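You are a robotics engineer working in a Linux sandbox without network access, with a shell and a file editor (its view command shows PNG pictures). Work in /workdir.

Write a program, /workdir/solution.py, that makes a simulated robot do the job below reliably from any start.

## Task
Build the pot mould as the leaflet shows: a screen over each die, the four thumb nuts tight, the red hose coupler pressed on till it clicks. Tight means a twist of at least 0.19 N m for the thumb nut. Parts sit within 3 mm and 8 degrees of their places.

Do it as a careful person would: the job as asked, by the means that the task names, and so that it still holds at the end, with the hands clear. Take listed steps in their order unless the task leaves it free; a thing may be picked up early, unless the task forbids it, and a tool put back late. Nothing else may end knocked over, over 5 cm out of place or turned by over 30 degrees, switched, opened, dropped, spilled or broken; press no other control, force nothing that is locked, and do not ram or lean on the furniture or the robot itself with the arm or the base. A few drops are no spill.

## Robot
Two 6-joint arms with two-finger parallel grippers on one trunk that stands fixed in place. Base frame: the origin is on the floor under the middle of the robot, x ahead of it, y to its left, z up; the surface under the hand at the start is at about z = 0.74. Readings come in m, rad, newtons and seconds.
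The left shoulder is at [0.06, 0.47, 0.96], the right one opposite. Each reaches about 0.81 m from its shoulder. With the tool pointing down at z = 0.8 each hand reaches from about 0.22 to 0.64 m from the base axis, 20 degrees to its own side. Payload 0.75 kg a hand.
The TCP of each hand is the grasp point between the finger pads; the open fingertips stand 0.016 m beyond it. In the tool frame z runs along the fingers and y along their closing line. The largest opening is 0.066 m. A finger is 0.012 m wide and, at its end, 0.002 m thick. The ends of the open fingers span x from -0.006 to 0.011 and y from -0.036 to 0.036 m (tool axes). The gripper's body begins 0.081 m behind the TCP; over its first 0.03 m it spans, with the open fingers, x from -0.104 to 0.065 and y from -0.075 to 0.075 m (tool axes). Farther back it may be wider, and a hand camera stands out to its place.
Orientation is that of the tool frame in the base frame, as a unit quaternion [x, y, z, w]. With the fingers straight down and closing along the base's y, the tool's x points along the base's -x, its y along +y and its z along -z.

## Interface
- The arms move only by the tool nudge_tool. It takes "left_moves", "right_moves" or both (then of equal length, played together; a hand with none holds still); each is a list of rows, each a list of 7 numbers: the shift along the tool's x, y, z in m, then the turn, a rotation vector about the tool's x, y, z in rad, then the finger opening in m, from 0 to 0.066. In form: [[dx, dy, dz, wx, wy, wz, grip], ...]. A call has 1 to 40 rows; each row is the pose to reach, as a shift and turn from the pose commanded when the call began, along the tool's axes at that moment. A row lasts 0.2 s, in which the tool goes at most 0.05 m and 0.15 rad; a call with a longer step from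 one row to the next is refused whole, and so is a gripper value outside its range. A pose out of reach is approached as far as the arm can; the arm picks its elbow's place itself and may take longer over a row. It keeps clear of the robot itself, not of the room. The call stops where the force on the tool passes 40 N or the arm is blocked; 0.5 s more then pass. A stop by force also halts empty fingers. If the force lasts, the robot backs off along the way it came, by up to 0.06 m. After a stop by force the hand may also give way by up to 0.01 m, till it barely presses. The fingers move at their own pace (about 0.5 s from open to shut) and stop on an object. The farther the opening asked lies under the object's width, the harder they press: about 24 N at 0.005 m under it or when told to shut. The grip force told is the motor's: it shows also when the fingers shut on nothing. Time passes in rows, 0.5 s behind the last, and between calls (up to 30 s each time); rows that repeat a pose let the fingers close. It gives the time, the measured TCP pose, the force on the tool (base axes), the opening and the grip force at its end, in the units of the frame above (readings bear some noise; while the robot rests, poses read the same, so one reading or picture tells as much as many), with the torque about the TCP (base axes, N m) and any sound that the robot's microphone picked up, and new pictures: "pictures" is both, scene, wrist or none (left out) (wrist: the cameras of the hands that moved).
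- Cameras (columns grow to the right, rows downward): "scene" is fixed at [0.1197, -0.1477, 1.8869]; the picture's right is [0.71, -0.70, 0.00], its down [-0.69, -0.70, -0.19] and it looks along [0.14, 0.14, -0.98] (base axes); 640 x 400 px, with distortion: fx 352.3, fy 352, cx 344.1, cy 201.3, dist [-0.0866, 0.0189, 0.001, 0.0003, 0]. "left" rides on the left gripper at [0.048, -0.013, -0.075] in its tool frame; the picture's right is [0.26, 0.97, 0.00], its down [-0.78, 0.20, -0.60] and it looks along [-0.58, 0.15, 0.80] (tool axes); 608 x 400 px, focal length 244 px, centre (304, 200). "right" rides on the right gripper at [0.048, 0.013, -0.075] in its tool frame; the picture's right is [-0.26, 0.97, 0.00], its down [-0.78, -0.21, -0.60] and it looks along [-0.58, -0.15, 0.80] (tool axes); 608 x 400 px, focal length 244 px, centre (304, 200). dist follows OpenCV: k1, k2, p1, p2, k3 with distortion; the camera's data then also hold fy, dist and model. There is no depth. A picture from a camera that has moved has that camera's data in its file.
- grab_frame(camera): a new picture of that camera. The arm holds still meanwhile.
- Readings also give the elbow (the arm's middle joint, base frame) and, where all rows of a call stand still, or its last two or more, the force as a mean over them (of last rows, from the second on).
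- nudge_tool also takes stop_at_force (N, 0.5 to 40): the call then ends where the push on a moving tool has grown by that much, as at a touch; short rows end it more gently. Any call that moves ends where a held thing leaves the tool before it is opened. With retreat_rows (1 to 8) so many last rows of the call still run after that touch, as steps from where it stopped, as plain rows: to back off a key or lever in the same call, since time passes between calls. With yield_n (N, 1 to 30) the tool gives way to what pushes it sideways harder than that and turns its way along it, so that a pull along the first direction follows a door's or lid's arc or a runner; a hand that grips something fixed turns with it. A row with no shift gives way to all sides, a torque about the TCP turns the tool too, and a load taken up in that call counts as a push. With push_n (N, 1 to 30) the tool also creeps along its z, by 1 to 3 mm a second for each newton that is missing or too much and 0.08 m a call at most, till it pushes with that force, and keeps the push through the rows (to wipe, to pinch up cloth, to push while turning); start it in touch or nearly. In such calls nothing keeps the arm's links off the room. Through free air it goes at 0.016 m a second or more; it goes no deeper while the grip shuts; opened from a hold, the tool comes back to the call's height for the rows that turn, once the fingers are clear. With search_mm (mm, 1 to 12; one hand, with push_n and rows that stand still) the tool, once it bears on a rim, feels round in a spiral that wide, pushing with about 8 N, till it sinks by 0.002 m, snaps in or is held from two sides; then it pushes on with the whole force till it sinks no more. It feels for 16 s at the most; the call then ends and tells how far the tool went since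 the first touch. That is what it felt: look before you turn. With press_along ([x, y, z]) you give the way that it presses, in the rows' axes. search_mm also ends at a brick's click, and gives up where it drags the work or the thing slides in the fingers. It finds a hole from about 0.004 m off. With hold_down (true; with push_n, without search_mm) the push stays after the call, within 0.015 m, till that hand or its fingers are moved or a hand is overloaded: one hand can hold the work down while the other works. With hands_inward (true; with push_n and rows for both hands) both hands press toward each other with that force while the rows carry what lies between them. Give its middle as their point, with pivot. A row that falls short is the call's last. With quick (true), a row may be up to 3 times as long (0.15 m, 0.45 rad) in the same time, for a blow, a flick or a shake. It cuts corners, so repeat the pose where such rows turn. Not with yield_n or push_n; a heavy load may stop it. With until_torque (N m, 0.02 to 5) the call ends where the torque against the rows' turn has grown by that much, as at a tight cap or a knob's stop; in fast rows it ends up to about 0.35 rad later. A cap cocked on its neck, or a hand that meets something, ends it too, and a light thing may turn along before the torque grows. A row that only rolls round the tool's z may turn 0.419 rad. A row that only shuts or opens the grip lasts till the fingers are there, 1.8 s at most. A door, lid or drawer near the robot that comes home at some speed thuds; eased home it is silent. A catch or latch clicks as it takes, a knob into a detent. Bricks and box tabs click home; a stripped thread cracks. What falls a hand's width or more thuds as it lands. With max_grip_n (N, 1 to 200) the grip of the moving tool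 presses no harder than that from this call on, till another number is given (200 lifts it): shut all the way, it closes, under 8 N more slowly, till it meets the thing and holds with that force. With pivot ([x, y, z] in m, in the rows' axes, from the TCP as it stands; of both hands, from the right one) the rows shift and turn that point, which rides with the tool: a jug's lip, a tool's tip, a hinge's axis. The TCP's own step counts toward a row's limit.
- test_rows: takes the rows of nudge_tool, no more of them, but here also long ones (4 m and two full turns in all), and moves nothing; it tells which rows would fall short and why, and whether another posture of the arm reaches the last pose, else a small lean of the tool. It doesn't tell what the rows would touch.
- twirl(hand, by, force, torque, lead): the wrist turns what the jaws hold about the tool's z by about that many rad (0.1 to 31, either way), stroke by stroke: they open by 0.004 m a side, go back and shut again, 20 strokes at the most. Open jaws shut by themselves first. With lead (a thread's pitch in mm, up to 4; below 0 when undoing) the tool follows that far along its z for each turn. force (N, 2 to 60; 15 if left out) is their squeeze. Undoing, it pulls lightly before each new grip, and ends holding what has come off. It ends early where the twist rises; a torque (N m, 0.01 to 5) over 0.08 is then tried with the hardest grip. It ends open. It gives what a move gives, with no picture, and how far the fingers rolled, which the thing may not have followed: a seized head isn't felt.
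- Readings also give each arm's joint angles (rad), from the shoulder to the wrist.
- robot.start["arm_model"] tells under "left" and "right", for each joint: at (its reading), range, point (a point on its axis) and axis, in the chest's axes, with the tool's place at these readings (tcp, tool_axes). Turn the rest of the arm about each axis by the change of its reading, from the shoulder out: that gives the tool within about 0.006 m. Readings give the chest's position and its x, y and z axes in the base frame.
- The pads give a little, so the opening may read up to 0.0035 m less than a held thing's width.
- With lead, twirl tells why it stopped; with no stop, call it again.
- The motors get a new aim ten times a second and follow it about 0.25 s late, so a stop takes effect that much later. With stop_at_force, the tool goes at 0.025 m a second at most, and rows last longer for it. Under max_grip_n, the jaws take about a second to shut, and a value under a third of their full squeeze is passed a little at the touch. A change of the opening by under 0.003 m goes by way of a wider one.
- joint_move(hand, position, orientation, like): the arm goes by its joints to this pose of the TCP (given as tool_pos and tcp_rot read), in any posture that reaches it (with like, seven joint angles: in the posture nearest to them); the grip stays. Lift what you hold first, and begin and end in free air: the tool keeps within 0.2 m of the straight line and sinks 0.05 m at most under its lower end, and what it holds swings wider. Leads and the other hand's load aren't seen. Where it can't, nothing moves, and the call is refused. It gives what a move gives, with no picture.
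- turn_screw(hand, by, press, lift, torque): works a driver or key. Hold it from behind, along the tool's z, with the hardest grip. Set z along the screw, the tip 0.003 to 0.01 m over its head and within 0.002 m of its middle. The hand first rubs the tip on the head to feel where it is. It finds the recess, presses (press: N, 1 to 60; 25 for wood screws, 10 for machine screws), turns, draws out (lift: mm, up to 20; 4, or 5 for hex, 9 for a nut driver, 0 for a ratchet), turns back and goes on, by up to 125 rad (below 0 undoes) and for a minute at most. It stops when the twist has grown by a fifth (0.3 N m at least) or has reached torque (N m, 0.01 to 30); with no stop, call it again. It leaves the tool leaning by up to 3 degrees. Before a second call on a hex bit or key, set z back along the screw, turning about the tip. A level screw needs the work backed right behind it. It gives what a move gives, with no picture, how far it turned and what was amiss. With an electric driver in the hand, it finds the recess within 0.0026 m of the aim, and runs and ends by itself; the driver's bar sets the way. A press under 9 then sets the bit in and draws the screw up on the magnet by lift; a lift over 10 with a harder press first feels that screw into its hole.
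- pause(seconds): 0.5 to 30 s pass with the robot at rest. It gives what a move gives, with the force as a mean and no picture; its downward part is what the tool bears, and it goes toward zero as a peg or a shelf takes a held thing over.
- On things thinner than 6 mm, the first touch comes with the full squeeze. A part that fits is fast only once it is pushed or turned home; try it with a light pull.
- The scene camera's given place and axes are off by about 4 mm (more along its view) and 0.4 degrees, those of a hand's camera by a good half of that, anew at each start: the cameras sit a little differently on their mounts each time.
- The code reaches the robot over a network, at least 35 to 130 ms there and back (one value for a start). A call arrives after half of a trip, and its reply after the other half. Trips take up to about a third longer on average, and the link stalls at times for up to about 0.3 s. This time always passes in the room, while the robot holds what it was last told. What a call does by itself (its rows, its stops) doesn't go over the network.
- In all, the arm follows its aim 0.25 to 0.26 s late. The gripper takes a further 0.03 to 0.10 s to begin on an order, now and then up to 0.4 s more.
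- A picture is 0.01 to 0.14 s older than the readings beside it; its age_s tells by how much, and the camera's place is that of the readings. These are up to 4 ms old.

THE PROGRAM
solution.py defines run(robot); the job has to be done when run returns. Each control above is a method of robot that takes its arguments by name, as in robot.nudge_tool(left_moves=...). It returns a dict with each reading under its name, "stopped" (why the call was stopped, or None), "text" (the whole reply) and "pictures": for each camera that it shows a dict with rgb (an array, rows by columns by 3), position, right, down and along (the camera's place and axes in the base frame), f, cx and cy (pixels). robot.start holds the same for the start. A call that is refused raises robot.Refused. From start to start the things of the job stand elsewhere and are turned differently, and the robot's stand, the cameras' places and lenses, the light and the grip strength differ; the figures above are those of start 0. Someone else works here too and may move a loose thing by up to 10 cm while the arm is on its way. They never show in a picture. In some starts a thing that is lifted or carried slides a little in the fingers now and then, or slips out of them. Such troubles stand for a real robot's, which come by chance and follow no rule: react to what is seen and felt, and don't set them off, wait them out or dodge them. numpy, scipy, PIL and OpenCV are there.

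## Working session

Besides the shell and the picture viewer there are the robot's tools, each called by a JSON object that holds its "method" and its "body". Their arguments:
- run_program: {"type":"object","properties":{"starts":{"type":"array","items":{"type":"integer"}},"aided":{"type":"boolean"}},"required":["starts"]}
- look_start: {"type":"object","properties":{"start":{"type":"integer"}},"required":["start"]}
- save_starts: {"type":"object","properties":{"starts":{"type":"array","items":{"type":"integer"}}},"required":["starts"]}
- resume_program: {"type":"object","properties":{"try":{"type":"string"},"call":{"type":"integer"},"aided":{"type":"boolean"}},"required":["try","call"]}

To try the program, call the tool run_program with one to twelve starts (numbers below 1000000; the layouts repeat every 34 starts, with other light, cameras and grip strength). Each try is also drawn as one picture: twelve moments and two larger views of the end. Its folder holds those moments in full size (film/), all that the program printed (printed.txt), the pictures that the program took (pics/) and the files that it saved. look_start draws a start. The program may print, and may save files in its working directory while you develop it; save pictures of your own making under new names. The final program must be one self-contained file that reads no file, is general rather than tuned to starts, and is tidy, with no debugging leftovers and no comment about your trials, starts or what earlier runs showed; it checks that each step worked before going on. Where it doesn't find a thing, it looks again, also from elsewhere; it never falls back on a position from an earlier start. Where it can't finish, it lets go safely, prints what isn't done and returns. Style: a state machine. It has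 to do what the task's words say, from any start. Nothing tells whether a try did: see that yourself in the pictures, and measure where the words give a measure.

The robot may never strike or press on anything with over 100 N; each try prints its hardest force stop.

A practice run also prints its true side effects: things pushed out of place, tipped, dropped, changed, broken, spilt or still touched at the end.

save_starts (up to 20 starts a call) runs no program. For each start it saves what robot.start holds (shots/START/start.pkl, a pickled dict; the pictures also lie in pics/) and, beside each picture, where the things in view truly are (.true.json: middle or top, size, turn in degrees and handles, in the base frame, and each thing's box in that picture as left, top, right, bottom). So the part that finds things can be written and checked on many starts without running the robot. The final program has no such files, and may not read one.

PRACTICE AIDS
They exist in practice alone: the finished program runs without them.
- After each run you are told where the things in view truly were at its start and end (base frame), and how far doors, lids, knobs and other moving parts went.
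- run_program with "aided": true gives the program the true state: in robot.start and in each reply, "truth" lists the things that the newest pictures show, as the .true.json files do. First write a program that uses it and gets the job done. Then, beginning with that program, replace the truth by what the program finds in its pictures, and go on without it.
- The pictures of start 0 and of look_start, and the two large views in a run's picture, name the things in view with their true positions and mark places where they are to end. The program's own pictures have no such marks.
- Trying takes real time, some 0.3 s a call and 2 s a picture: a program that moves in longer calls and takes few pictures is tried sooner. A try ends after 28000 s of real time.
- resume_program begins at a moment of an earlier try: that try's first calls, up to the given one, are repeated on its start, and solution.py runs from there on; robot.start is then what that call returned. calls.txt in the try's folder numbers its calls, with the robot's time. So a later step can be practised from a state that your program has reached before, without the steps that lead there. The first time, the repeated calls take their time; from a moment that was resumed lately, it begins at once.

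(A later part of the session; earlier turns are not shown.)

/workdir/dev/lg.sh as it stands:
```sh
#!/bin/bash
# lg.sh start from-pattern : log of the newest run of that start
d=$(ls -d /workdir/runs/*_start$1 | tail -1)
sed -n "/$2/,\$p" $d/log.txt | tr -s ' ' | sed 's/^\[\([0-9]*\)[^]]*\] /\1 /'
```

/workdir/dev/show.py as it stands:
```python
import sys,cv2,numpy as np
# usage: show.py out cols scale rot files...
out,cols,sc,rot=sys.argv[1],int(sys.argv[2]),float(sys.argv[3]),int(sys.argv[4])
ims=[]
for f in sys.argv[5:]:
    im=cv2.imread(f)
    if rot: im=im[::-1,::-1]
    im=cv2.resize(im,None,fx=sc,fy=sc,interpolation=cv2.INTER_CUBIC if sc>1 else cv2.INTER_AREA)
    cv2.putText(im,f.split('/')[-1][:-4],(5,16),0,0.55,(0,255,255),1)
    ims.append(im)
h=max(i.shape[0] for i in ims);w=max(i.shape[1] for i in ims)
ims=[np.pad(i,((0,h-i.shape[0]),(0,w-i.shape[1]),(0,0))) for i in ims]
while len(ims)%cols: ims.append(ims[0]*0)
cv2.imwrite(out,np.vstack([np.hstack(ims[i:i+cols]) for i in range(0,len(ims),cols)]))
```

```bash
cd /workdir && dev/lg.sh 10 SURVEY | tail -14 | cut -c1-200; dev/lg.sh 3 SURVEY | grep -E "found|FORGET" | tail -5;  dev/lg.sh 0 SURVEY | grep -E "found|FORGET" | tail -5; dev/lg.sh 10 SURVEY | grep -E "found|FORGET" | tail -3;  for s in 0 3 10; do dev/lg.sh $s SURVEY | grep -E " held " | awk '{printf "%s %s;",$4,$5}' | cut -c1-500; echo; done; dev/lg.sh 3 SURVEY | sed -n '/^121/,/^126/p' | cut -c1-160; python3 dev/show.py tmp/m.png 2 0.55 1 runs/018_start3/v0121_r.jpg runs/018_start3/v0124_r.jpg $(ls runs/018_start3/v02[15][0-9]_?.jpg | sed -n '2p;4p') && echo ok
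```

```text
216 CHOOSE
216 LOCATE
220 seek round-hole bar ['r 0.97', 'r 0.97', 's 0.65', 's 0.62'] [ 0.28 -0.66 0.11 -0.95 -0.68 -0.04]
220 look v0220_l merit 0.72 shake 0.2mm 0.02deg
220 GRASP
220 plan round-hole bar (625.1 274.5 740.0 y20.3 l0.0) left cost 4.3 tilt 48 [ 0. 28. 5.] to (32.0 0.0 33.5 y0.0 l0.0) [-0.04 0.97 1.29 -1.13 0.91 2. ]
222 settle [ 0.24 1.19 -2.3 ]
224 seek round-hole bar ['r 0.95', 'r 0.95', 's 0.64', 's 0.64'] [-0.32 0.26 0.21 -0.45 0.72 0.64]
224 look v0224_l merit 0.84 shake 0.1mm 0.03deg
225 settle [ 1. 1.16 -1.61]
226 settle [-0.6 -0.6 -0.67]
228 settle [-0.46 -0.46 -0.13]
229 shut [ 0.14 -0.16 -0.06] F [-1. -0. -1.] M [-0.18 0.04 0.04] open 56.8 sq 24 [('round-hole clamp bar', [0.627, 0.273, 0.745], 110.0, 0, [0.74, 0.75])]
230 CARRY
7 found round screen (365.6 -322.5 740.0 y0.0 l0.0) 0.64
7 found round screen (362.7 -411.0 740.0 y0.0 l0.0) 0.57
7 found round screen (476.8 -225.8 740.0 y0.0 l0.0) 0.37
121 FORGET round screen [ 0.48 -0.22 0.74]
229 found round screen (446.5 -178.9 740.0 y-0.0 l0.0) 0.75
7 found square screen (346.5 -194.1 740.0 y75.7 l0.0) 0.61
7 found round screen (359.2 -377.7 740.0 y0.0 l0.0) 0.50
7 found round screen (451.6 -389.5 740.0 y-0.0 l0.0) 0.36
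273 FORGET thumb nut [ 0.33 -0.07 0.74]
273 found thumb nut (278.5 -90.1 740.0 y-0.0 l0.0) 0.77
7 found square screen (575.3 -253.6 740.0 y39.5 l0.0) 0.48
7 found square screen (627.3 -125.7 740.0 y40.0 l0.0) 0.41
11 found round die (357.4 276.3 740.0 y0.0 l0.0) 0.70
die 0.95;die 0.93;die 0.96;die 0.97;die 0.97;die 0.96;screen 0.79;screen 0.72;screen 0.74;screen 0.75;screen 0.74;screen 0.70;bar 0.97;bar 0.95;bar 0.95;bar 0.92;bar 0.92;bar 0.94;bar 0.92;bar 0.87;nut 0.80;nut 0.81;nut 0.79;coupler 0.75;coupler 0.77;coupler 0.79;coupler 0.40;coupler 0.76;coupler 0.77;coupler 0.78;coupler 0.79;coupler 0.78;coupler 0.78;coupler 0.80;coupler 0.79;coupler 0.75;coupler 0.76;coupler 0.74;coupler 0.39;coupler 0.79;coupler 0.78;coupler 0.69;coupler 0.80;coupler 0.79;co

die 0.93;die 0.91;die 0.92;die 0.96;die 0.95;die 0.95;screen 0.82;screen 0.73;screen 0.70;screen 0.70;screen 0.78;screen 0.70;bar 0.96;bar 0.92;bar 0.93;bar 0.88;bar 0.91;bar 0.92;bar 0.92;bar 0.87;nut 0.80;nut 0.80;nut 0.79;coupler 0.77;coupler 0.81;coupler 0.80;coupler 0.40;coupler 0.81;coupler 0.80;coupler 0.83;coupler 0.81;coupler 0.82;coupler 0.81;coupler 0.76;coupler 0.79;coupler 0.81;coupler 0.83;coupler 0.80;coupler 0.62;coupler 0.82;coupler 0.82;coupler 0.82;coupler 0.83;coupler 0.78;co

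die 0.92;die 0.94;die 0.92;die 0.86;die 0.91;die 0.82;screen 0.52;screen 0.72;screen 0.71;screen 0.77;screen 0.72;screen 0.67;bar 0.94;bar 0.96;bar 0.96;

121 seek round screen ['r 0.09', 's 0.07', 's 0.07'] [15.27 6. -0.14 -0.04 0.1 -0. ]
121 seek square-hole bar ['r 0.70', 'r 0.71', 's 0.83', 's 0.84'] [-0. 0.07 -0.01 -3.02 1.28 -3.92]
121 seek round screen ['r 0.09', 's 0.07', 's 0.08'] [14.88 5.78 -0.17 -0.04 0.13 -0. ]
121 FORGET round screen [ 0.48 -0.22 0.74]
121 look v0121_r merit 0.76 shake 0.2mm 0.08deg
121 TROUBLE it is not as it seemed from above
121 RECOVER
122 CHOOSE
122 LOCATE
125 seek round screen ['r 0.78', 's 0.40', 's 0.40'] [-0.34 0.04 -0.34 0.64 2.2 -0. ]
125 seek round screen ['r 0.72', 's 0.36', 's 0.37'] [-0.05 0.14 -0.01 0.04 -1.21 0. ]
125 look v0125_r merit 0.78 shake 0.3mm 0.04deg
125 GRASP
125 plan round screen (370.8 -318.9 740.0 y-0.0 l0.0) right cost 1.4 tilt 33 [ 0. 0. 25.] to (32.0 0.0 32.0 y0.0 l0.0) [ 0.78 0.39 2.29 -1.13 0.61 2.25]
127 settle [1.61 0.72 1.26]
129 seek round screen ['r 0.77', 's 0.37', 's 0.30'] [ 0.14 -0.43 -0.48 -1.31 1.06 -0. ]
129 look v0129_r merit 0.76 shake 0.1mm 0.05deg
130 settle [0.18 0.47 0.26]
132 settle [ 0.43 0.54 -0.09]
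133 shut [ 0.92 -0.24 0.18] F [1. 0. 1.] M [ 0.01 -0.05 0.02] open 35.3 sq 33 [('round screen', [0.375, -0.314, 0.759], 87.0, 0, [0.74, 0.778])]
134 CARRY
136 held round screen 0.82 ['0.82', '0.82', '0.65'] [ 1.4 -0.96 0. -10.28 -11.58 0.01]
136 look v0136_r merit 0.78 shake 0.3mm 0.03deg
136 carry cost 0.2 yaw 45 tilt 33 [ 0.82 1. 0.89 -0.02 0.68 0.01] F [-0. -0. -1.] M [ 0.05 -0.02 0.01] open 35.3 sq 33
137 ALIGN
139 held round screen 0.73 ['0.73', '0.67', '0.71'] [-0.15 0.13 -0.19 -7.94 -3.12 0.01]
139 look v0139_r merit 0.71 shake 0.2mm 0.07deg
140 settle [-0.38 0.85 -0.27]
141 settle [-0.78 0.18 -1.83]
143 held round screen 0.70 ['0.70', '0.57', '0.65'] [-0.15 0.19 0.03 -1.11 -2.39 0. ]
143 look v0143_r merit 0.69 shake 0.3mm 0.04deg
144 settle [-0.89 -0.2 -0.65]
145 settle [-0.57 0.08 -2.15]
146 settle [-1.72 -0.2 -1.55]
147 settle [-0.72 0.01 -0.62]
148 settle [-0.42 0.24 -0.41]
148 over [-0.41 0.28 37.09] F [ 0. -0. 0.] M [-0.01 0.02 -0.03] open 35.3 sq 34 [('round die', [0.527, 0.03, 0.789], -96.0, 0, [0.772, 0.806]), ('round screen',
148 INSERT
149 wiggle 0.0 [-0.89 0.3 29.67] F [0. 0. 1.] M [-0.03 0.02 -0.03] open 35.3 sq 33
150 wiggle 0.0 [-0.52 0.3 -0.15] F [-0. 1. 1.] M [ 0. 0.01 -0.01] open 35.3 sq 33
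150 RELEASE
155 look v0155_r merit 0.68 shake 0.3mm 0.04deg
155 sits round screen (-0.2 -1.1 -0.2 y-0.0 l0.3) 0.67/0.81 [('round die', [0.527, 0.03, 0.789], -96.0, 0, [0.772, 0.806]), ('round screen', [0.527, 0.029, 0.79
155 CHOOSE
155 LOCATE
158 seek square screen ['r 0.35', 's 0.79', 's 0.75'] [ 0.33 -0.25 -0.49 -1.53 4.82 -16.57]
158 look v0158_r merit 0.68 shake 0.1mm 0.11deg
158 GRASP
158 plan square screen (373.0 -31.7 740.0 y2.6 l0.0) right cost 0.5 tilt 25 [ 0. 0. 25.] to (-32.0 0.0 32.0 y0.0 l0.0) [ 0.84 0.72 1.52 0.52 0.64 -1.21]
160 settle [ 1.79 -0.57 -0.27]
162 seek square screen ['r 0.35', 's 0.68', 's 0.37'] [ 0.27 0.84 -0.95 3.15 0.09 -0.77]
162 look v0162_r merit 0.65 shake 0.2mm 0.11deg
163 settle [-0.15 -0.65 -0.33]
165 shut [1.07 1.37 0.21] F [-1. 0. 2.] M [-0.05 0.05 -0.04] open 32.7 sq 33 [('square screen', [0.377, -0.026, 0.759], -177.0, 0, [0.74, 0.777])]
166 CARRY
168 held square screen 0.70 ['0.51', '0.54', '0.38'] [ 1.56 0.31 -0.74 -16.01 -36.4 -16.01]
168 look v0168_r merit 0.71 shake 0.2mm 0.02deg
168 carry cost 0.4 yaw 91 tilt 25 [ 0.79 1.03 0.78 0.38 1.05 -0.98] F [-0. -0. -2.] M [ 0.01 -0.02 -0.04] open 32.7 sq 32
169 ALIGN
171 held square screen 0.78 ['0.78', '0.78', '0.72'] [-0.23 0.26 -0.52 -1.63 16.64 7.21]
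171 look v0171_r merit 0.73 shake 0.1mm 0.07deg
172 settle [ 0.93 -0.93 -0.35]
173 settle [ 0.2 -1.45 -3.76]
174 settle [ 0.43 -0.86 -2.02]
176 held square screen 0.70 ['0.70', '0.70', '0.60'] [-0.01 0.2 -0.39 -1.66 1.94 0.21]
176 look v0176_r merit 0.72 shake 0.2mm 0.05deg
177 settle [0.5 1. 3.02]
178 settle [-0.63 -0.23 -0.85]
179 settle [ 0.05 -0.34 -0.6 ]
179 over [ 0.09 -0.37 36.9 ] F [ 3. 2. -1.] M [ 0. -0.01 0. ] open 32.7 sq 33 [('square die', [0.463, 0.031, 0.789], -90.0, 0, [0.772, 0.806]), ('square screen'
179 INSERT
180 wiggle 0.0 [-0.56 -1.23 27.88] F [-1. 0. 0.] M [-0.03 0.01 -0.04] open 32.7 sq 33
181 wiggle 0.0 [-0.43 -0.82 0.14] F [-0. -1. 3.] M [-0.15 0. -0.04] open 32.7 sq 33
181 RELEASE
186 look v0186_r merit 0.74 shake 0.3mm 0.10deg
186 sits square screen (-0.1 0.5 -0.5 y0.4 l0.4) 0.78/0.92 [('square die', [0.463, 0.03, 0.789], -90.0, 0, [0.772, 0.806]), ('square screen', [0.463, 0.031, 0.7
186 CHOOSE
186 LOCATE
190 seek round-hole bar ['r 0.95', 'r 0.95', 's 0.61', 's 0.61'] [ 0.36 -0.16 0.45 1.3 -1.36 0.18]
190 seek round die ['r 0.96', 's 0.47', 's 0.48'] [ 0.37 0.45 0.02 -0.67 0.38 -0. ]
190 seek thumb nut ['t 0.87'] [-0.46 -0.08 -0.01 -0.28 -0.07 0. ]
190 look v0190_l merit 0.79 shake 0.1mm 0.12deg
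190 GRASP
190 plan round-hole bar (556.7 374.4 740.0 y6.3 l0.0) left cost 0.7 tilt 25 [ 0. 15. 5.] to (32.0 0.0 33.5 y0.0 l0.0) [ 0.05 0.8 1.44 -0.6 0.98 1.76]
192 settle [ 2.1 -0.4 1.28]
193 settle [ 0.27 -0.31 -0.02]
195 seek round-hole bar ['r 0.96', 'r 0.96', 's 0.63', 's 0.63'] [-0.02 -0.22 -0.18 -0.46 0.94 -0.59]
195 look v0195_l merit 0.80 shake 0.1mm 0.03deg
196 settle [-0.99 -0.12 -0.43]
198 settle [-0.71 -0.81 -0.1 ]
199 settle [ 0.39 0.69 -0.8 ]
200 shut [ 0.53 0.87 -0.64] F [-0. -0. 0.] M [-0.05 -0.03 -0.05] open 56.8 sq 33 [('round-hole clamp bar', [0.559, 0.38, 0.745], -84.0, 0, [0.74, 0.75])]
201 CARRY
203 held round-hole bar 0.96 ['0.96', '0.43', '0.91'] [ 0.59 -0.07 -0.29 -0.35 3.17 0.51]
203 look v0203_l merit 0.84 shake 0.1mm 0.05deg
203 carry cost 0.3 yaw -90 tilt 25 [-0.6 1.05 0.81 -0.45 1.09 1.04] F [-0. 1. -5.] M [ 0.07 -0.02 0.03] open 56.8 sq 33
204 ALIGN
206 held round-hole bar 0.92 ['0.92', '0.39', '0.41'] [-0.04 0.04 -0.04 0.46 -0.36 -0.66]
206 look v0206_l merit 0.77 shake 0.5mm 0.11deg
207 settle [ 1.01 -0.74 1.99]
208 settle [-0.46 0.13 1.26]
210 held round-hole bar 0.93 ['0.93', '0.42', '0.61'] [-0.02 -0.04 -0.05 0.02 -0.69 -0.39]
210 look v0210_l merit 0.75 shake 0.4mm 0.12deg
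211 settle [ 0.1 -0.62 0.62]
213 held round-hole bar 0.88 ['0.88', '0.38', '0.41'] [-0.02 -0. 0. 0.12 -0.72 0.15]
213 look v0213_l merit 0.75 shake 0.3mm 0.07deg
214 settle [ 0.78 -0.67 2.51]
215 settle [ 0.21 -0.66 0.69]
216 settle [-0.23 1.17 -1.35]
217 settle [ 0.46 -0.79 -0.42]
218 settle [ 0.43 0.44 -1.23]
218 over [ 0.48 0.45 21.76] F [ 5. -2. -4.] M [-0.03 -0.03 -0.01] open 56.8 sq 33 [('round die', [0.527, 0.03, 0.789], -96.0, 0, [0.772, 0.806]), ('round screen
218 INSERT
219 wiggle 0.0 [-0.99 1.03 13.83] F [ 0. -0. -2.] M [ 0.08 0.01 -0.03] open 56.8 sq 32
220 wiggle 0.0 [0.32 0.65 8.19] F [-3. 1. -2.] M [ 0.03 0.04 -0.01] open 56.8 sq 33
220 RELEASE
224 look v0224_l merit 0.72 shake 0.1mm 0.10deg
224 sits round-hole bar (-0.1 0.6 1.2 y0.2 l0.2) 0.93/0.56 [('round die', [0.527, 0.03, 0.789], -96.0, 0, [0.772, 0.806]), ('round screen', [0.527, 0.03, 0.79],
224 CHOOSE
224 LOCATE
229 seek square-hole bar ['r 0.70', 'r 0.69', 's 0.91', 's 0.91'] [-0.76 1.37 0.65 4.14 -0.43 0.68]
229 found round screen (446.5 -178.9 740.0 y-0.0 l0.0) 0.75
229 look v0229_r merit 0.73 shake 0.3mm 0.17deg
229 GRASP
229 plan square-hole bar (602.9 -268.6 740.0 y3.8 l0.0) right cost 1.4 tilt 25 [0. 0. 5.] to (-32.0 0.0 33.5 y0.0 l0.0) [ 0.21 1.04 0.95 0.49 1.13 -1.68]
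231 settle [-0.79 1.13 -1.06]
233 seek square-hole bar ['r 0.66', 'r 0.66', 's 0.90', 's 0.90'] [0.2 0.29 0.26 3.09 0.01 1.37]
233 look v0233_r merit 0.74 shake 0.3mm 0.12deg
234 settle [-1.24 0.58 -0.61]
235 settle [1.68 0.59 1.19]
236 settle [-1.02 0.38 -0.8 ]
238 shut [0.36 0.45 0.11] F [-4. -0. 1.] M [-0.17 0.11 -0.07] open 56.7 sq 32 [('square-hole clamp bar', [0.607, -0.263, 0.745], 94.0, 0, [0.74, 0.75])]
239 CARRY
241 held square-hole bar 0.91 ['0.91', '0.46', '0.46'] [ 0.47 -0.11 0.46 -1.07 1.57 -1.74]
241 look v0241_r merit 0.74 shake 0.1mm 0.04deg
241 carry cost 1.2 yaw 90 tilt 25 [ 0.79 1.04 0.83 0.37 0.98 -0.99] F [ 1. -0. -4.] M [ 0.01 -0.04 0.01] open 56.7 sq 34
242 ALIGN
244 held square-hole bar 0.92 ['0.92', '0.91', '0.46'] [-0.02 -0.1 0.12 -0.78 0.96 -0.08]
244 look v0244_r merit 0.79 shake 0.3mm 0.03deg
245 settle [-0.45 1.25 0.75]
247 held square-hole bar 0.92 ['0.92', '0.54', '0.38'] [-0.02 -0.05 0.04 -0.49 -3.82 -0.42]
247 look v0247_r merit 0.80 shake 0.1mm 0.04deg
248 settle [-0.9 -0.34 -1.16]
250 held square-hole bar 0.87 ['0.87', '0.45', '0.51'] [ 0.02 -0.08 0.11 -0.71 2.08 0.36]
250 look v0250_r merit 0.79 shake 0.1mm 0.09deg
251 settle [ 1.21 -1.54 0.55]
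252 settle [0.42 0.2 0.9 ]
253 settle [ 0.61 -0.6 0.52]
254 settle [1.33 0.18 0.77]
255 settle [-1.11 -0.41 0.5 ]
255 over [-1.14 -0.42 23.5 ] F [-2. -1. -2.] M [-0.01 -0.01 0. ] open 56.7 sq 33 [('square die', [0.463, 0.03, 0.789], -90.0, 0, [0.772, 0.806]), ('square scree
255 INSERT
256 wiggle 0.0 [-1.08 -0.85 12.62] F [-0. -0. -2.] M [0.05 0.01 0.05] open 56.7 sq 32
257 wiggle 0.0 [-0.5 0.59 7.98] F [-3. -2. -1.] M [-0.05 0.06 0. ] open 56.7 sq 33
257 RELEASE
261 look v0261_r merit 0.81 shake 0.3mm 0.09deg
261 sits square-hole bar (-0.5 0.5 0.8 y-0.1 l0.2) 0.90/0.46 [('square die', [0.463, 0.03, 0.789], -90.0, 0, [0.772, 0.806]), ('square screen', [0.463, 0.031, 0
261 CHOOSE
261 LOCATE
266 seek thumb nut ['t 0.74'] [-0.58 0.25 0.13 0.15 0.65 0. ]
266 look v0266_l merit 0.68 shake 0.0mm 0.00deg
266 GRASP
266 plan thumb nut (634.9 307.0 740.0 y0.0 l0.0) left cost 0.0 tilt 22 [ 0. 0. 19.5] to (32.0 116.0 43.5 y0.0 l0.0) [-0.24 0.85 1.24 -0.06 0.69 -0.06]
268 settle [ 0.23 -0.5 0.32]
270 seek thumb nut ['t 0.77'] [ 0.26 -0.3 0.2 0.17 -0.21 -0. ]
270 look v0270_l merit 0.73 shake 0.2mm 0.02deg
271 settle [ 0.45 -0.07 0.52]
273 shut [ 0.39 0.11 -0.35] F [-1. 1. 3.] M [-0.01 0.1 -0.05] open 26.5 sq 32 [('thumb nut', [0.637, 0.313, 0.754], 7.0, 0, [0.74, 0.768])]
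274 CARRY
276 held thumb nut 0.80 ['0.80', '0.72', '0.60'] [-0.44 0.27 0.07 -2.9 1.8 0. ]
276 look v0276_l merit 0.75 shake 0.0mm 0.00deg
276 carry cost 0.0 yaw 37 tilt 22 [-0.72 0.88 1.04 0.36 1.2 -1.59] F [ 0. 0. -2.] M [ 0.03 -0.01 -0.02] open 26.5 sq 33
277 ALIGN
279 held thumb nut 0.80 ['0.80', '0.67', '0.59'] [-0.24 0.04 0.19 -0.41 -4.68 0. ]
279 look v0279_l merit 0.81 shake 0.2mm 0.20deg
280 settle [ 0.23 -1.62 -0.22]
281 settle [ 0.26 1. -0.2 ]
282 settle [ 0.96 -0.24 0.6 ]
284 held thumb nut 0.79 ['0.79', '0.67', '0.44'] [-0.31 0.09 0.36 2.99 -3.92 -0. ]
284 look v0284_l merit 0.81 shake 0.4mm 0.13deg
285 settle [ 0.5 -0.69 -0.29]
286 settle [-1.44 1.41 -0.99]
287 settle [-0.04 -0.74 -0.1 ]
288 settle [-1.32 1.71 -0.57]
289 settle [-0.06 0.25 -0.88]
289 over [-0.05 0.27 12.12] F [-2. 2. 0.] M [0.01 0. 0. ] open 26.5 sq 33 [('thumb nut', [0.527, 0.146, 0.809], 58.0, 0, [0.795, 0.823])]
289 THREAD
290 wiggle 0 [-0.52 -0.21 8.14] F [-3. 2. 7.] M [ 0.02 -0.05 -0.02] open 26.5 sq 33
291 wiggle 0.0015 [-0.51 -0.07 8.21] F [-2. 1. 3.] M [ 0.23 0.25 -0.06] open 26.5 sq 33
293 turned 167.95668833393097 [0.83 0.23 7.55] F [-5. 2. 3.] M [-0.22 -0.15 0.07] open 26.5 sq 33
294 pulled [0.49 0.42 7.6 ] F [ 3. -3. -5.] M [-0.05 0. -0.04] open 26.5 sq 33
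296 SCREW
298 look v0298_l merit 0.71 shake 0.4mm 0.04deg
298 nut [0.19 0.27 7.7 ] 0.78 [('thumb nut', [0.527, 0.146, 0.805], -109.0, 0, [0.791, 0.819])]
302 settle [-1.18 -0.49 0.12]
303 settle [ 0.76 -1.91 -0.11]
306 stroke 27 18.0 [ 0.85 0.53 -0.73] F [-4. 0. -0.] M [-0.06 -0.24 0.05] open 26.3 sq 33
309 look v0309_l merit 0.71 shake 0.2mm 0.07deg
309 nut [0.31 0.33 7.22] 0.77 [('thumb nut', [0.527, 0.146, 0.804], 42.0, 0, [0.79, 0.818])]
315 stroke 27 18.0 [ 0.07 0.07 -1.22] F [-5. 2. 1.] M [-0.18 -0.21 0.06] open 26.3 sq 33
318 look v0318_l merit 0.71 shake 0.2mm 0.11deg
318 nut [0.4 0.41 6.59] 0.76 [('thumb nut', [0.527, 0.146, 0.803], -165.0, 0, [0.789, 0.817])]
324 stroke 27 18.0 [ 0.18 0.15 -1.28] F [-5. 2. 1.] M [-0.3 -0.1 0.09] open 26.2 sq 33
327 look v0327_l merit 0.72 shake 0.1mm 0.06deg
327 nut [0.45 0.43 5.9 ] 0.81 [('thumb nut', [0.527, 0.146, 0.803], -13.0, 0, [0.789, 0.817])]
333 stroke 27 18.0 [-0.17 -0.15 -1.66] F [-4. 2. 1.] M [-0.3 -0.2 0.07] open 26.5 sq 34
336 look v0336_l merit 0.72 shake 0.1mm 0.09deg
336 nut [0.51 0.43 5.14] 0.78 [('thumb nut', [0.527, 0.146, 0.802], 139.0, 0, [0.788, 0.816])]
342 stroke 27 18.0 [-0. -0.05 -1.3 ] F [-3. 1. -1.] M [-0.1 -0.07 0.06] open 26.4 sq 33
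< truncated lines 243-381 >
...[ 0. -1. 26.] M [-0.15 0.22 0.06] open 19.8 sq 33
509 wiggle 0 [ 0.01 -0.81 0.81] F [ 2. -3. 29.] M [-0.28 0.09 0.06] open 19.8 sq 33
509 TROUBLE it does not click
509 RECOVER
510 NOTE left None {'heard': 'pop'}
510 CARRY
512 held hose coupler 0.81 ['0.81', '0.75', '0.61'] [ 0.18 0.43 0.08 26.66 -12.15 0.01]
512 look v0512_l merit 0.68 shake 0.6mm 0.03deg
512 carry cost 0.7 yaw -105 tilt 40 [-0.1 0.79 1.54 -0.86 1.12 2.15] F [ 1. -1. -1.] M [-0.02 0. 0.01] open 19.8 sq 33
513 ALIGN
515 held hose coupler 0.76 ['0.76', '0.71', '0.62'] [ 0.14 0.47 0.06 18.03 -7.43 0. ]
515 seek thumb nut ['t 0.85'] [-0.2 -0.05 0.14 -0.6 0.03 -0. ]
515 look v0515_l merit 0.70 shake 0.3mm 0.06deg
516 settle [ 1.94 -0.64 0.49]
517 settle [0.59 0.16 0.04]
518 settle [ 0.47 -0.07 0.14]
520 held hose coupler 0.79 ['0.79', '0.72', '0.62'] [ 0.06 0.28 0.14 6.46 -6.35 0. ]
520 look v0520_l merit 0.67 shake 0.2mm 0.06deg
521 settle [-1.1 0.85 -0.65]
522 settle [-0.47 -0.24 0.23]
522 over [-0.48 -0.32 3.74] F [-1. 1. 0.] M [0.02 0.01 0. ] open 19.8 sq 33 
522 INSERT
523 wiggle 0.0 [0.89 0.33 0.14] F [-2. -0. 3.] M [-0.01 0.05 -0.02] open 19.8 sq 33
523 RELEASE
528 look v0528_l merit 0.72 shake 0.1mm 0.05deg
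528 CHOOSE
528 LOCATE
532 seek hose coupler ['h 0.61'] [ 0.44 0.2 0.12 -0.21 -1.63 0. ]
532 look v0532_l merit 0.67 shake 0.3mm 0.11deg
532 GRASP
532 plan hose coupler (490.7 274.4 740.0 y0.0 l0.0) left cost 3.8 tilt 33 [ 0. -0. 20.] to (94.0 0.0 23.3 y0.0 l0.0) [-0.17 0.61 1.82 -0.99 0.69 1.81]
534 settle [2.65 1.56 1.52]
535 settle [ 0.17 0.47 -0.21]
537 seek hose coupler ['h 0.70'] [-0.54 0.77 0.16 -0.48 -0.46 0. ]
537 look v0537_l merit 0.65 shake 0.1mm 0.07deg bar2:0.33/0.36
538 settle [ 0.74 -0.2 0.69]
540 settle [-0.71 -0.22 -0.87]
541 shut [ 0.13 0. -0.26] F [1. 0. 1.] M [-0.01 -0.01 0. ] open 19.6 sq 33 
542 CARRY
544 held hose coupler 0.81 ['0.82', '0.79', '0.66'] [-0.02 0.21 0.22 34.43 23.54 0.01]
544 look v0544_l merit 0.75 shake 0.1mm 0.05deg
544 carry cost 0.5 yaw -15 tilt 35 [-0.76 1.1 0.74 0.36 0.83 -0.79] F [-0. 1. -2.] M [-0.01 -0.07 0. ] open 19.6 sq 34
545 ALIGN
547 held hose coupler 0.83 ['0.83', '0.69', '0.72'] [-0.18 0.63 -0.23 27.48 10.53 0.01]
547 look v0547_l merit 0.73 shake 0.1mm 0.03deg
548 settle [-0.15 0.56 -0.62]
549 settle [-0.88 1.64 -2.45]
550 settle [-0.91 0.07 -2.65]
551 settle [-0.89 0.26 -2.21]
553 held hose coupler 0.80 ['0.80', '0.73', '0.76'] [-0.15 0.4 0.04 16.14 7.71 0.01]
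553 look v0553_l merit 0.62 shake 0.1mm 0.05deg
554 settle [ 1.42 -0.37 3.15]
555 settle [ 1.34 -0.82 1.36]
556 settle [-0.09 2.9 -2.22]
557 settle [ 0.63 0.42 -1.31]
558 settle [-0.53 1.23 -1.97]
558 over [-0.61 1.29 13.23] F [-2. 1. 0.] M [-0.01 -0.02 -0.02] open 19.6 sq 33 
558 INSERT
559 wiggle 0.0 [ 0.61 -0.65 11.05] F [-3. 2. 2.] M [ 0.02 0.02 -0.01] open 19.6 sq 33
560 wiggle 0.0015 [-1.89 0.43 7.89] F [-1. 1. 0.] M [-0.07 -0.08 -0.01] open 19.6 sq 33
560 PRESS
561 wiggle 0 [-1.25 0.54 4.41] F [-0. 2. 1.] M [-0.08 -0.09 -0.02] open 19.6 sq 33
562 wiggle 0 [-0.92 0.47 2.26] F [-2. 1. 8.] M [ 0.06 0.05 -0.01] open 19.7 sq 33
563 NOTE left None {'heard': 'snap'}
563 wiggle 0 [-0.08 0.37 0.99] F [ 1. -1. 11.] M [-0.02 0.05 -0.05] open 19.7 sq 34
564 wiggle 0 [1.1 0.12 0.4 ] F [ 1. 0. 15.] M [0.05 0.04 0. ] open 19.4 sq 33
565 wiggle 0 [0.95 0.22 0.45] F [ 2. -0. 14.] M [-0.11 -0.19 0.02] open 19.6 sq 33
566 wiggle 0 [0.93 0.22 0.47] F [ 9. -6. 12.] M [-0.05 -0.21 -0.02] open 19.6 sq 33
567 wiggle 0 [0.97 0.26 0.41] F [ 4. -2. 20.] M [-0.07 -0.12 0.02] open 19.7 sq 33
568 wiggle 0 [ 0.99 0.5 -0.51] F [ 3. -1. 21.] M [-0.2 -0.24 -0.02] open 19.7 sq 33
569 wiggle 0 [ 0.99 0.48 -0.58] F [ 6. -4. 23.] M [-0.14 -0.17 -0.03] open 19.7 sq 32
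570 wiggle 0 [ 0.87 0.66 -0.67] F [ 4. -1. 25.] M [-0.29 -0.23 -0.07] open 19.5 sq 32
570 TROUBLE it does not click
570 RECOVER
571 NOTE left None {'heard': 'pop'}
571 CARRY
573 held hose coupler 0.62 ['0.81', '0.72', '0.63'] [-0.33 -0. 1.98 35.79 17.54 0. ]
573 look v0573_l merit 0.75 shake 0.2mm 0.02deg
573 carry cost 0.8 yaw -15 tilt 38 [-0.77 1.07 0.84 0.47 0.74 -0.9 ] F [ 0. 1. -2.] M [-0.03 -0.02 0. ] open 19.5 sq 33
574 ALIGN
576 held hose coupler 0.82 ['0.82', '0.74', '0.81'] [-0.02 0.06 0.05 -1.15 0.76 -0. ]
576 look v0576_l merit 0.74 shake 0.2mm 0.03deg
577 settle [-1.02 0.25 0.03]
578 settle [0.53 0.3 1.06]
580 held hose coupler 0.82 ['0.82', '0.71', '0.81'] [ 0.03 0.08 0.09 -0.17 -10.38 -0. ]
580 look v0580_l merit 0.67 shake 0.3mm 0.06deg
581 settle [-1.64 0.79 -3.36]
582 settle [ 0.26 0.11 -0.68]
582 over [ 0.29 0.14 14.52] F [ 0. -1. -2.] M [0.03 0.08 0. ] open 19.5 sq 33 
582 INSERT
583 wiggle 0.0 [-0.91 -0.08 7.54] F [ 1. -0. 1.] M [0.03 0.06 0.02] open 19.5 sq 33
583 PRESS
584 wiggle 0 [-0.45 0.21 2.37] F [ 1. -1. 3.] M [-0.07 -0.08 -0.01] open 19.5 sq 33
585 NOTE left None {'heard': 'snap'}
585 wiggle 0 [ 0.57 -0.21 1.11] F [ 1. -0. 8.] M [-0.29 -0.01 -0.15] open 19.3 sq 33
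586 wiggle 0 [ 0.72 -0.14 1.19] F [-2. 0. 11.] M [-0.07 0.08 -0.02] open 19.4 sq 33
587 wiggle 0 [ 0.75 -0.25 1.1 ] F [ 3. -2. 13.] M [-0.23 -0.06 0.07] open 19.2 sq 33
588 wiggle 0 [ 0.84 -0.04 1.11] F [ 2. -1. 17.] M [-0.27 0. -0.06] open 19.5 sq 33
589 wiggle 0 [0.89 0.01 1.13] F [-0. 1. 19.] M [-0.35 -0.12 0.01] open 19.5 sq 33
590 wiggle 0 [ 0.83 -0.01 1.11] F [ 0. -0. 21.] M [-0.41 -0.18 -0.02] open 19.6 sq 33
591 wiggle 0 [0.88 0.07 1.17] F [ 1. -1. 22.] M [-0.48 -0.19 -0.05] open 19.6 sq 33
592 wiggle 0 [0.95 0.19 1.2 ] F [ 4. -3. 25.] M [-0.38 -0.12 0.01] open 19.6 sq 33
593 wiggle 0 [0.94 0.16 1.2 ] F [ 5. -3. 28.] M [-0.35 -0.18 -0.12] open 19.6 sq 32
593 TROUBLE it does not click
593 RECOVER
594 NOTE left None {'heard': 'pop'}
594 CARRY
596 held hose coupler 0.82 ['0.82', '0.75', '0.71'] [-0.25 0.45 0.08 21.8 11.25 -0. ]
596 look v0596_l merit 0.73 shake 0.2mm 0.01deg
596 carry cost 1.0 yaw -15 tilt 39 [-0.77 1.06 0.85 0.48 0.73 -0.91] F [-0. 1. -2.] M [0.03 0. 0. ] open 19.5 sq 33
597 ALIGN
599 held hose coupler 0.83 ['0.83', '0.75', '0.70'] [-0.17 0.35 0.14 15.24 7.14 -0. ]
599 look v0599_l merit 0.74 shake 0.2mm 0.05deg
600 settle [-0.17 0.32 0.27]
601 settle [ 0.65 1.07 -1.65]
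603 held hose coupler 0.78 ['0.78', '0.65', '0.66'] [-0.1 0.29 0.16 11.24 -1.42 0. ]
603 look v0603_l merit 0.64 shake 0.5mm 0.11deg
604 settle [ 0.97 -0.29 3.08]
605 settle [0.41 1.12 0.49]
606 settle [-0.99 1.86 -2.66]
607 settle [-0.1 0.14 -1.45]
608 settle [-0.54 0.29 -1.54]
608 over [-0.59 0.25 13.66] F [ 2. -1. -2.] M [-0.01 -0.03 0. ] open 19.5 sq 33 
608 INSERT
609 wiggle 0.0 [-0.84 0.18 6.8 ] F [-1. 0. 1.] M [-0.01 -0.06 0.03] open 19.5 sq 33
609 PRESS
610 wiggle 0 [-0.64 0.23 2.39] F [-1. -0. 3.] M [0.05 0. 0.03] open 19.5 sq 32
611 NOTE left None {'heard': 'snap'}
611 wiggle 0 [ 0.23 -0.18 1.15] F [-3. 3. 11.] M [-0.23 0.21 -0.17] open 19.5 sq 33
612 wiggle 0 [ 0.35 -0.18 0.94] F [ 1. -1. 10.] M [-0.2 -0.02 0.08] open 19.5 sq 33
613 wiggle 0 [ 0.42 -0.29 1.02] F [-2. 3. 14.] M [-0.26 -0.16 0.02] open 19.5 sq 32
614 wiggle 0 [ 0.58 -0.16 1.11] F [ 0. -0. 18.] M [-0.2 0.12 -0.05] open 19.5 sq 33
615 wiggle 0 [ 0.54 -0.07 1.07] F [-0. 1. 20.] M [-0.42 -0.12 0.05] open 19.5 sq 33
616 wiggle 0 [0.56 0.04 0.96] F [-0. 1. 26.] M [-0.34 -0.1 0.04] open 19.5 sq 33
617 wiggle 0 [0.49 0.01 0.94] F [ 0. 0. 26.] M [-0.3 -0.11 0.06] open 19.5 sq 33
618 wiggle 0 [0.69 0.07 1.1 ] F [ 1. 2. 27.] M [-0.33 -0.15 -0.01] open 19.5 sq 33
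619 wiggle 0 [ 0.8 -0.01 1.1 ] F [ 2. -2. 30.] M [-0.23 -0.04 0.02] open 19.5 sq 32
619 TROUBLE it does not click
619 RECOVER
620 NOTE left None {'heard': 'pop'}
620 CARRY
622 held hose coupler 0.82 ['0.82', '0.76', '0.71'] [-0.27 0.5 0.12 22.81 11.84 0. ]
622 look v0622_l merit 0.70 shake 0.2mm 0.00deg
622 carry cost 0.6 yaw -105 tilt 40 [-0.6 0.64 1.85 -1.19 0.75 2.09] F [-0. 0. -2.] M [-0.03 -0.01 0.02] open 19.5 sq 33
623 ALIGN
625 held hose coupler 0.77 ['0.77', '0.74', '0.61'] [-0.24 0.71 -0.11 20.97 9.33 -0. ]
625 look v0625_l merit 0.76 shake 0.1mm 0.13deg
626 settle [1.97 0.02 1.43]
627 settle [-0.23 -1.11 0.6 ]
628 settle [ 1.08 -0.09 1.06]
630 held hose coupler 0.80 ['0.80', '0.75', '0.71'] [-0.21 0.47 0.13 11.03 11.49 -0. ]
630 look v0630_l merit 0.68 shake 0.4mm 0.06deg
631 settle [-1.13 0.19 -0.1 ]
632 settle [ 1.1 -1. 0.74]
633 settle [-1.13 0.29 0.22]
634 settle [ 0. 0.59 -0.2 ]
634 over [0.02 0.63 3.3 ] F [-1. 1. 1.] M [-0.04 -0.02 0.01] open 19.5 sq 33 
634 INSERT
635 wiggle 0.0 [0.58 0.13 0.19] F [-3. 2. 6.] M [ 0.09 0.05 -0.04] open 19.5 sq 33
635 RELEASE
640 look v0640_l merit 0.76 shake 0.3mm 0.04deg
640 CHOOSE
640 LOCATE
644 seek hose coupler ['h 0.71'] [ 0.12 -0.02 0.27 -0.54 0.49 0. ]
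644 look v0644_l merit 0.75 shake 0.1mm 0.10deg
644 GRASP
644 plan hose coupler (355.5 94.5 740.0 y-0.0 l0.0) left cost 6.9 tilt 33 [-0. 0. 20.] to (94.0 0.0 23.3 y0.0 l0.0) [-0.64 0.62 1.8 -0.97 0.72 1.83]
646 settle [ 0.74 -0.97 1.5 ]
648 seek hose coupler ['h 0.77'] [0.03 0.65 0.52 0.63 0.48 0. ]
648 look v0648_l merit 0.76 shake 0.1mm 0.06deg
649 settle [1. 0.35 0.93]
651 settle [-0.7 0.16 -0.83]
652 shut [-0.53 0.09 0.3 ] F [ 0. -0. 1.] M [0. 0.03 0.01] open 19.2 sq 33 
653 CARRY
655 held hose coupler 0.76 ['0.76', '0.68', '0.62'] [-0.51 0.5 0.26 39.12 5.15 -0.02]
655 look v0655_l merit 0.77 shake 0.1mm 0.09deg
655 carry cost 0.5 yaw -15 tilt 34 [-0.76 1.1 0.74 0.35 0.83 -0.77] F [-0. 0. -2.] M [-0.02 -0.01 0.02] open 19.2 sq 33
656 ALIGN
658 held hose coupler 0.81 ['0.81', '0.74', '0.65'] [ 0.1 0.77 0.02 29.08 -6.48 -0.01]
658 look v0658_l merit 0.71 shake 0.2mm 0.02deg
659 settle [ 0.62 1.84 -2.08]
660 settle [ 0.54 1.09 -2.96]
661 settle [ 0.04 0.53 -0.15]
662 settle [ 0.43 -1.11 3.11]
663 settle [-0.41 -0.19 1.25]
665 held hose coupler 0.79 ['0.79', '0.74', '0.78'] [ 0.06 0.43 0.19 13.16 -2.51 -0. ]
665 look v0665_l merit 0.63 shake 0.2mm 0.01deg
666 settle [-0.47 0.53 -1.28]
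667 settle [-0.16 0.59 -2.31]
668 settle [-0.64 0.27 -0.51]
669 settle [-0.53 -0.54 -1.06]
670 settle [-0.94 -0.25 -0.38]
670 over [-0.99 -0.21 14.82] F [-3. 2. 0.] M [-0.02 -0.01 0.02] open 19.2 sq 33 
670 INSERT
671 wiggle 0.0 [-0.1 -0.09 7.36] F [-1. 1. 1.] M [ 0.01 -0.02 -0.01] open 19.2 sq 33
671 PRESS
672 wiggle 0 [-0.08 0.02 7.12] F [ 2. -1. 0.] M [ 0.05 0.01 -0.02] open 19.2 sq 33
673 wiggle 0 [0.1 0.22 4.52] F [ 4. -3. 2.] M [-0.02 -0.1 0. ] open 19.2 sq 33
674 NOTE left None {'heard': 'snap'}
674 wiggle 0 [0.26 0.34 0.6 ] F [ 1. -0. 10.] M [-0.08 0.05 -0.04] open 19.6 sq 33
675 wiggle 0 [0.75 0.12 0.47] F [ 4. -3. 8.] M [ 0.07 -0.07 0.04] open 19.3 sq 33
676 wiggle 0 [0.68 0.03 0.49] F [ 6. -6. 10.] M [-0.02 -0.19 -0.09] open 19.3 sq 33
677 wiggle 0 [0.82 0.14 0.52] F [ 2. -1. 16.] M [-0.06 -0.17 0. ] open 19.3 sq 33
678 wiggle 0 [0.67 0.23 0.47] F [ 4. -4. 18.] M [-0.14 -0.27 -0.02] open 19.3 sq 33
679 wiggle 0 [0.91 0.18 0.45] F [ 3. -4. 20.] M [-0.11 -0.22 -0.06] open 19.3 sq 33
680 wiggle 0 [0.89 0.19 0.37] F [ 6. -6. 21.] M [-0.1 -0.13 -0.06] open 19.4 sq 33
681 wiggle 0 [ 0.15 0.62 -1.36] F [ 6. -6. 23.] M [-0.21 -0.21 -0.08] open 19.5 sq 33
681 TROUBLE it does not click
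681 RECOVER
682 NOTE left None {'heard': 'pop'}
682 CARRY
684 held hose coupler 0.37 ['0.83', '0.76', '0.71'] [-0.34 -0.04 2.57 36.34 3.83 -0.01]
684 look v0684_l merit 0.73 shake 0.1mm 0.03deg
684 carry cost 0.8 yaw -15 tilt 37 [-0.77 1.07 0.82 0.44 0.76 -0.86] F [-0. 0. -2.] M [-0.01 -0.01 0. ] open 19.5 sq 33
685 ALIGN
687 held hose coupler 0.82 ['0.82', '0.75', '0.80'] [ 0.03 -0.03 -0.06 2.11 -3.57 0. ]
687 look v0687_l merit 0.72 shake 0.1mm 0.04deg
688 settle [ 0.19 0.11 -0.79]
689 settle [-0.22 0.52 0.29]
691 held hose coupler 0.81 ['0.81', '0.72', '0.68'] [ 0.03 -0. 0.03 -2.54 -3.85 -0. ]
691 look v0691_l merit 0.66 shake 0.2mm 0.03deg
692 settle [-0.34 0.69 -2.83]
693 settle [ 0.12 0.87 -1.13]
694 settle [ 0.14 0.99 -0.75]
695 settle [-0.17 0.39 -0.79]
695 over [-0.18 0.44 14.41] F [-1. 2. -1.] M [-0.02 -0.06 0.01] open 19.5 sq 33 
695 INSERT
696 wiggle 0.0 [ 0.19 -0.64 11.62] F [-2. 1. 3.] M [0.05 0.12 0.01] open 19.5 sq 33
697 wiggle 0.0015 [-1.14 0.34 6.52] F [ 0. 1. -0.] M [-0.05 -0.06 -0.03] open 19.5 sq 33
697 PRESS
698 wiggle 0 [-0.57 0.15 1.87] F [ 1. -2. 4.] M [-0.12 -0.09 -0.04] open 19.5 sq 33
699 NOTE left None {'heard': 'snap'}
699 wiggle 0 [-0.05 -0.11 0.99] F [-2. 2. 10.] M [-0.11 0.09 -0.05] open 19.5 sq 33
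700 wiggle 0 [0.47 0.03 0.85] F [-2. 2. 12.] M [-0.12 0.03 0.03] open 19.5 sq 33
701 wiggle 0 [0.68 0.04 1.12] F [-0. -0. 14.] M [-0.25 0. 0. ] open 19.5 sq 32
702 wiggle 0 [0.68 0.04 1.12] F [ 2. -1. 16.] M [-0.29 -0.05 0.05] open 19.5 sq 33
703 wiggle 0 [0.78 0.08 1.06] F [ 1. -1. 20.] M [-0.34 0.07 0. ] open 19.5 sq 33
704 wiggle 0 [0.73 0.21 1.04] F [ 2. -1. 21.] M [-0.17 0.07 -0.06] open 19.5 sq 33
705 wiggle 0 [0.6 0.07 1.05] F [ 3. -1. 24.] M [-0.34 -0.08 -0.03] open 19.5 sq 33
706 wiggle 0 [0.9 0.15 0.91] F [ 3. -1. 28.] M [-0.12 0.02 0.06] open 19.5 sq 33
707 wiggle 0 [0.85 0.14 1.13] F [ 3. -2. 28.] M [-0.51 -0.19 -0.06] open 19.5 sq 33
707 TROUBLE it does not click
707 RECOVER
708 NOTE left None {'heard': 'pop'}
708 CARRY
710 held hose coupler 0.82 ['0.82', '0.74', '0.65'] [-0. 0.46 0.02 28.98 -6.21 -0.01]
710 look v0710_l merit 0.71 shake 0.1mm 0.01deg
710 carry cost 0.9 yaw -15 tilt 38 [-0.77 1.07 0.84 0.46 0.74 -0.88] F [-1. -0. -2.] M [-0.02 -0.03 0. ] open 19.5 sq 32
711 ALIGN
713 held hose coupler 0.82 ['0.82', '0.76', '0.70'] [ 0.05 0.35 0.12 17.63 -6.08 -0. ]
713 look v0713_l merit 0.72 shake 0.2mm 0.05deg
714 settle [-0.26 0.76 -1.16]
715 settle [ 0.44 1.2 -0.07]
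717 held hose coupler 0.83 ['0.83', '0.75', '0.58'] [ 0.04 0.28 0.11 13.39 -5.36 0. ]
717 look v0717_l merit 0.66 shake 0.3mm 0.02deg
718 settle [ 0.38 -0.16 0.62]
718 over [ 0.34 -0.23 15.82] F [ 0. -1. 1.] M [ 0.01 0.03 -0.02] open 19.4 sq 33 
718 INSERT
719 wiggle 0.0 [-1.14 0.19 7.04] F [ 0. -0. 2.] M [-0.07 -0.1 0.01] open 19.4 sq 33
719 PRESS
720 wiggle 0 [-0.56 0.25 1.6 ] F [-1. 1. 4.] M [-0.04 -0.05 -0.02] open 19.4 sq 33
721 NOTE left None {'heard': 'snap'}
721 wiggle 0 [ 0.43 -0.14 0.93] F [-6. 3. 13.] M [-0.16 0.14 -0.09] open 19.9 sq 33
722 wiggle 0 [ 0.57 -0.14 1.03] F [ 2. -2. 10.] M [-0.21 0.07 0.03] open 19.9 sq 33
723 wiggle 0 [ 0.67 -0.06 1.11] F [ 3. -3. 11.] M [-0.01 0.01 0.06] open 19.9 sq 33
724 wiggle 0 [0.57 0.11 1.03] F [-3. 3. 19.] M [-0.42 0.04 -0.05] open 19.9 sq 33
725 wiggle 0 [0.56 0.14 1.08] F [ 4. -4. 14.] M [-0.37 -0.14 0.03] open 19.9 sq 33
726 wiggle 0 [0.8 0.25 1.25] F [ 6. -5. 18.] M [-0.29 0.04 0.01] open 19.9 sq 33
727 wiggle 0 [0.8 0.3 1.24] F [ 2. -1. 23.] M [-0.24 -0.05 0.06] open 19.9 sq 33
728 wiggle 0 [0.89 0.25 1.05] F [ 0. 0. 25.] M [-0.35 -0.1 -0.04] open 19.9 sq 33
729 wiggle 0 [0.96 0.28 1.07] F [ 2. -2. 28.] M [-0.33 0.04 -0.07] open 19.9 sq 33
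729 TROUBLE it does not click
729 GIVE_UP
729 FINISH
730 NOTE left None {'heard': 'pop'}[ WARN:0@0.020] global loadsave.cpp:275 findDecoder imread_('runs/018_start3/v0124_r.jpg'): can't open/read file: check file path/integrity
Traceback (most recent call last):
  File "/workdir/dev/show.py", line 7, in <module>
    if rot: im=im[::-1,::-1]
               ~~^^^^^^^^^^^
TypeError: 'NoneType' object is not subscriptable
```

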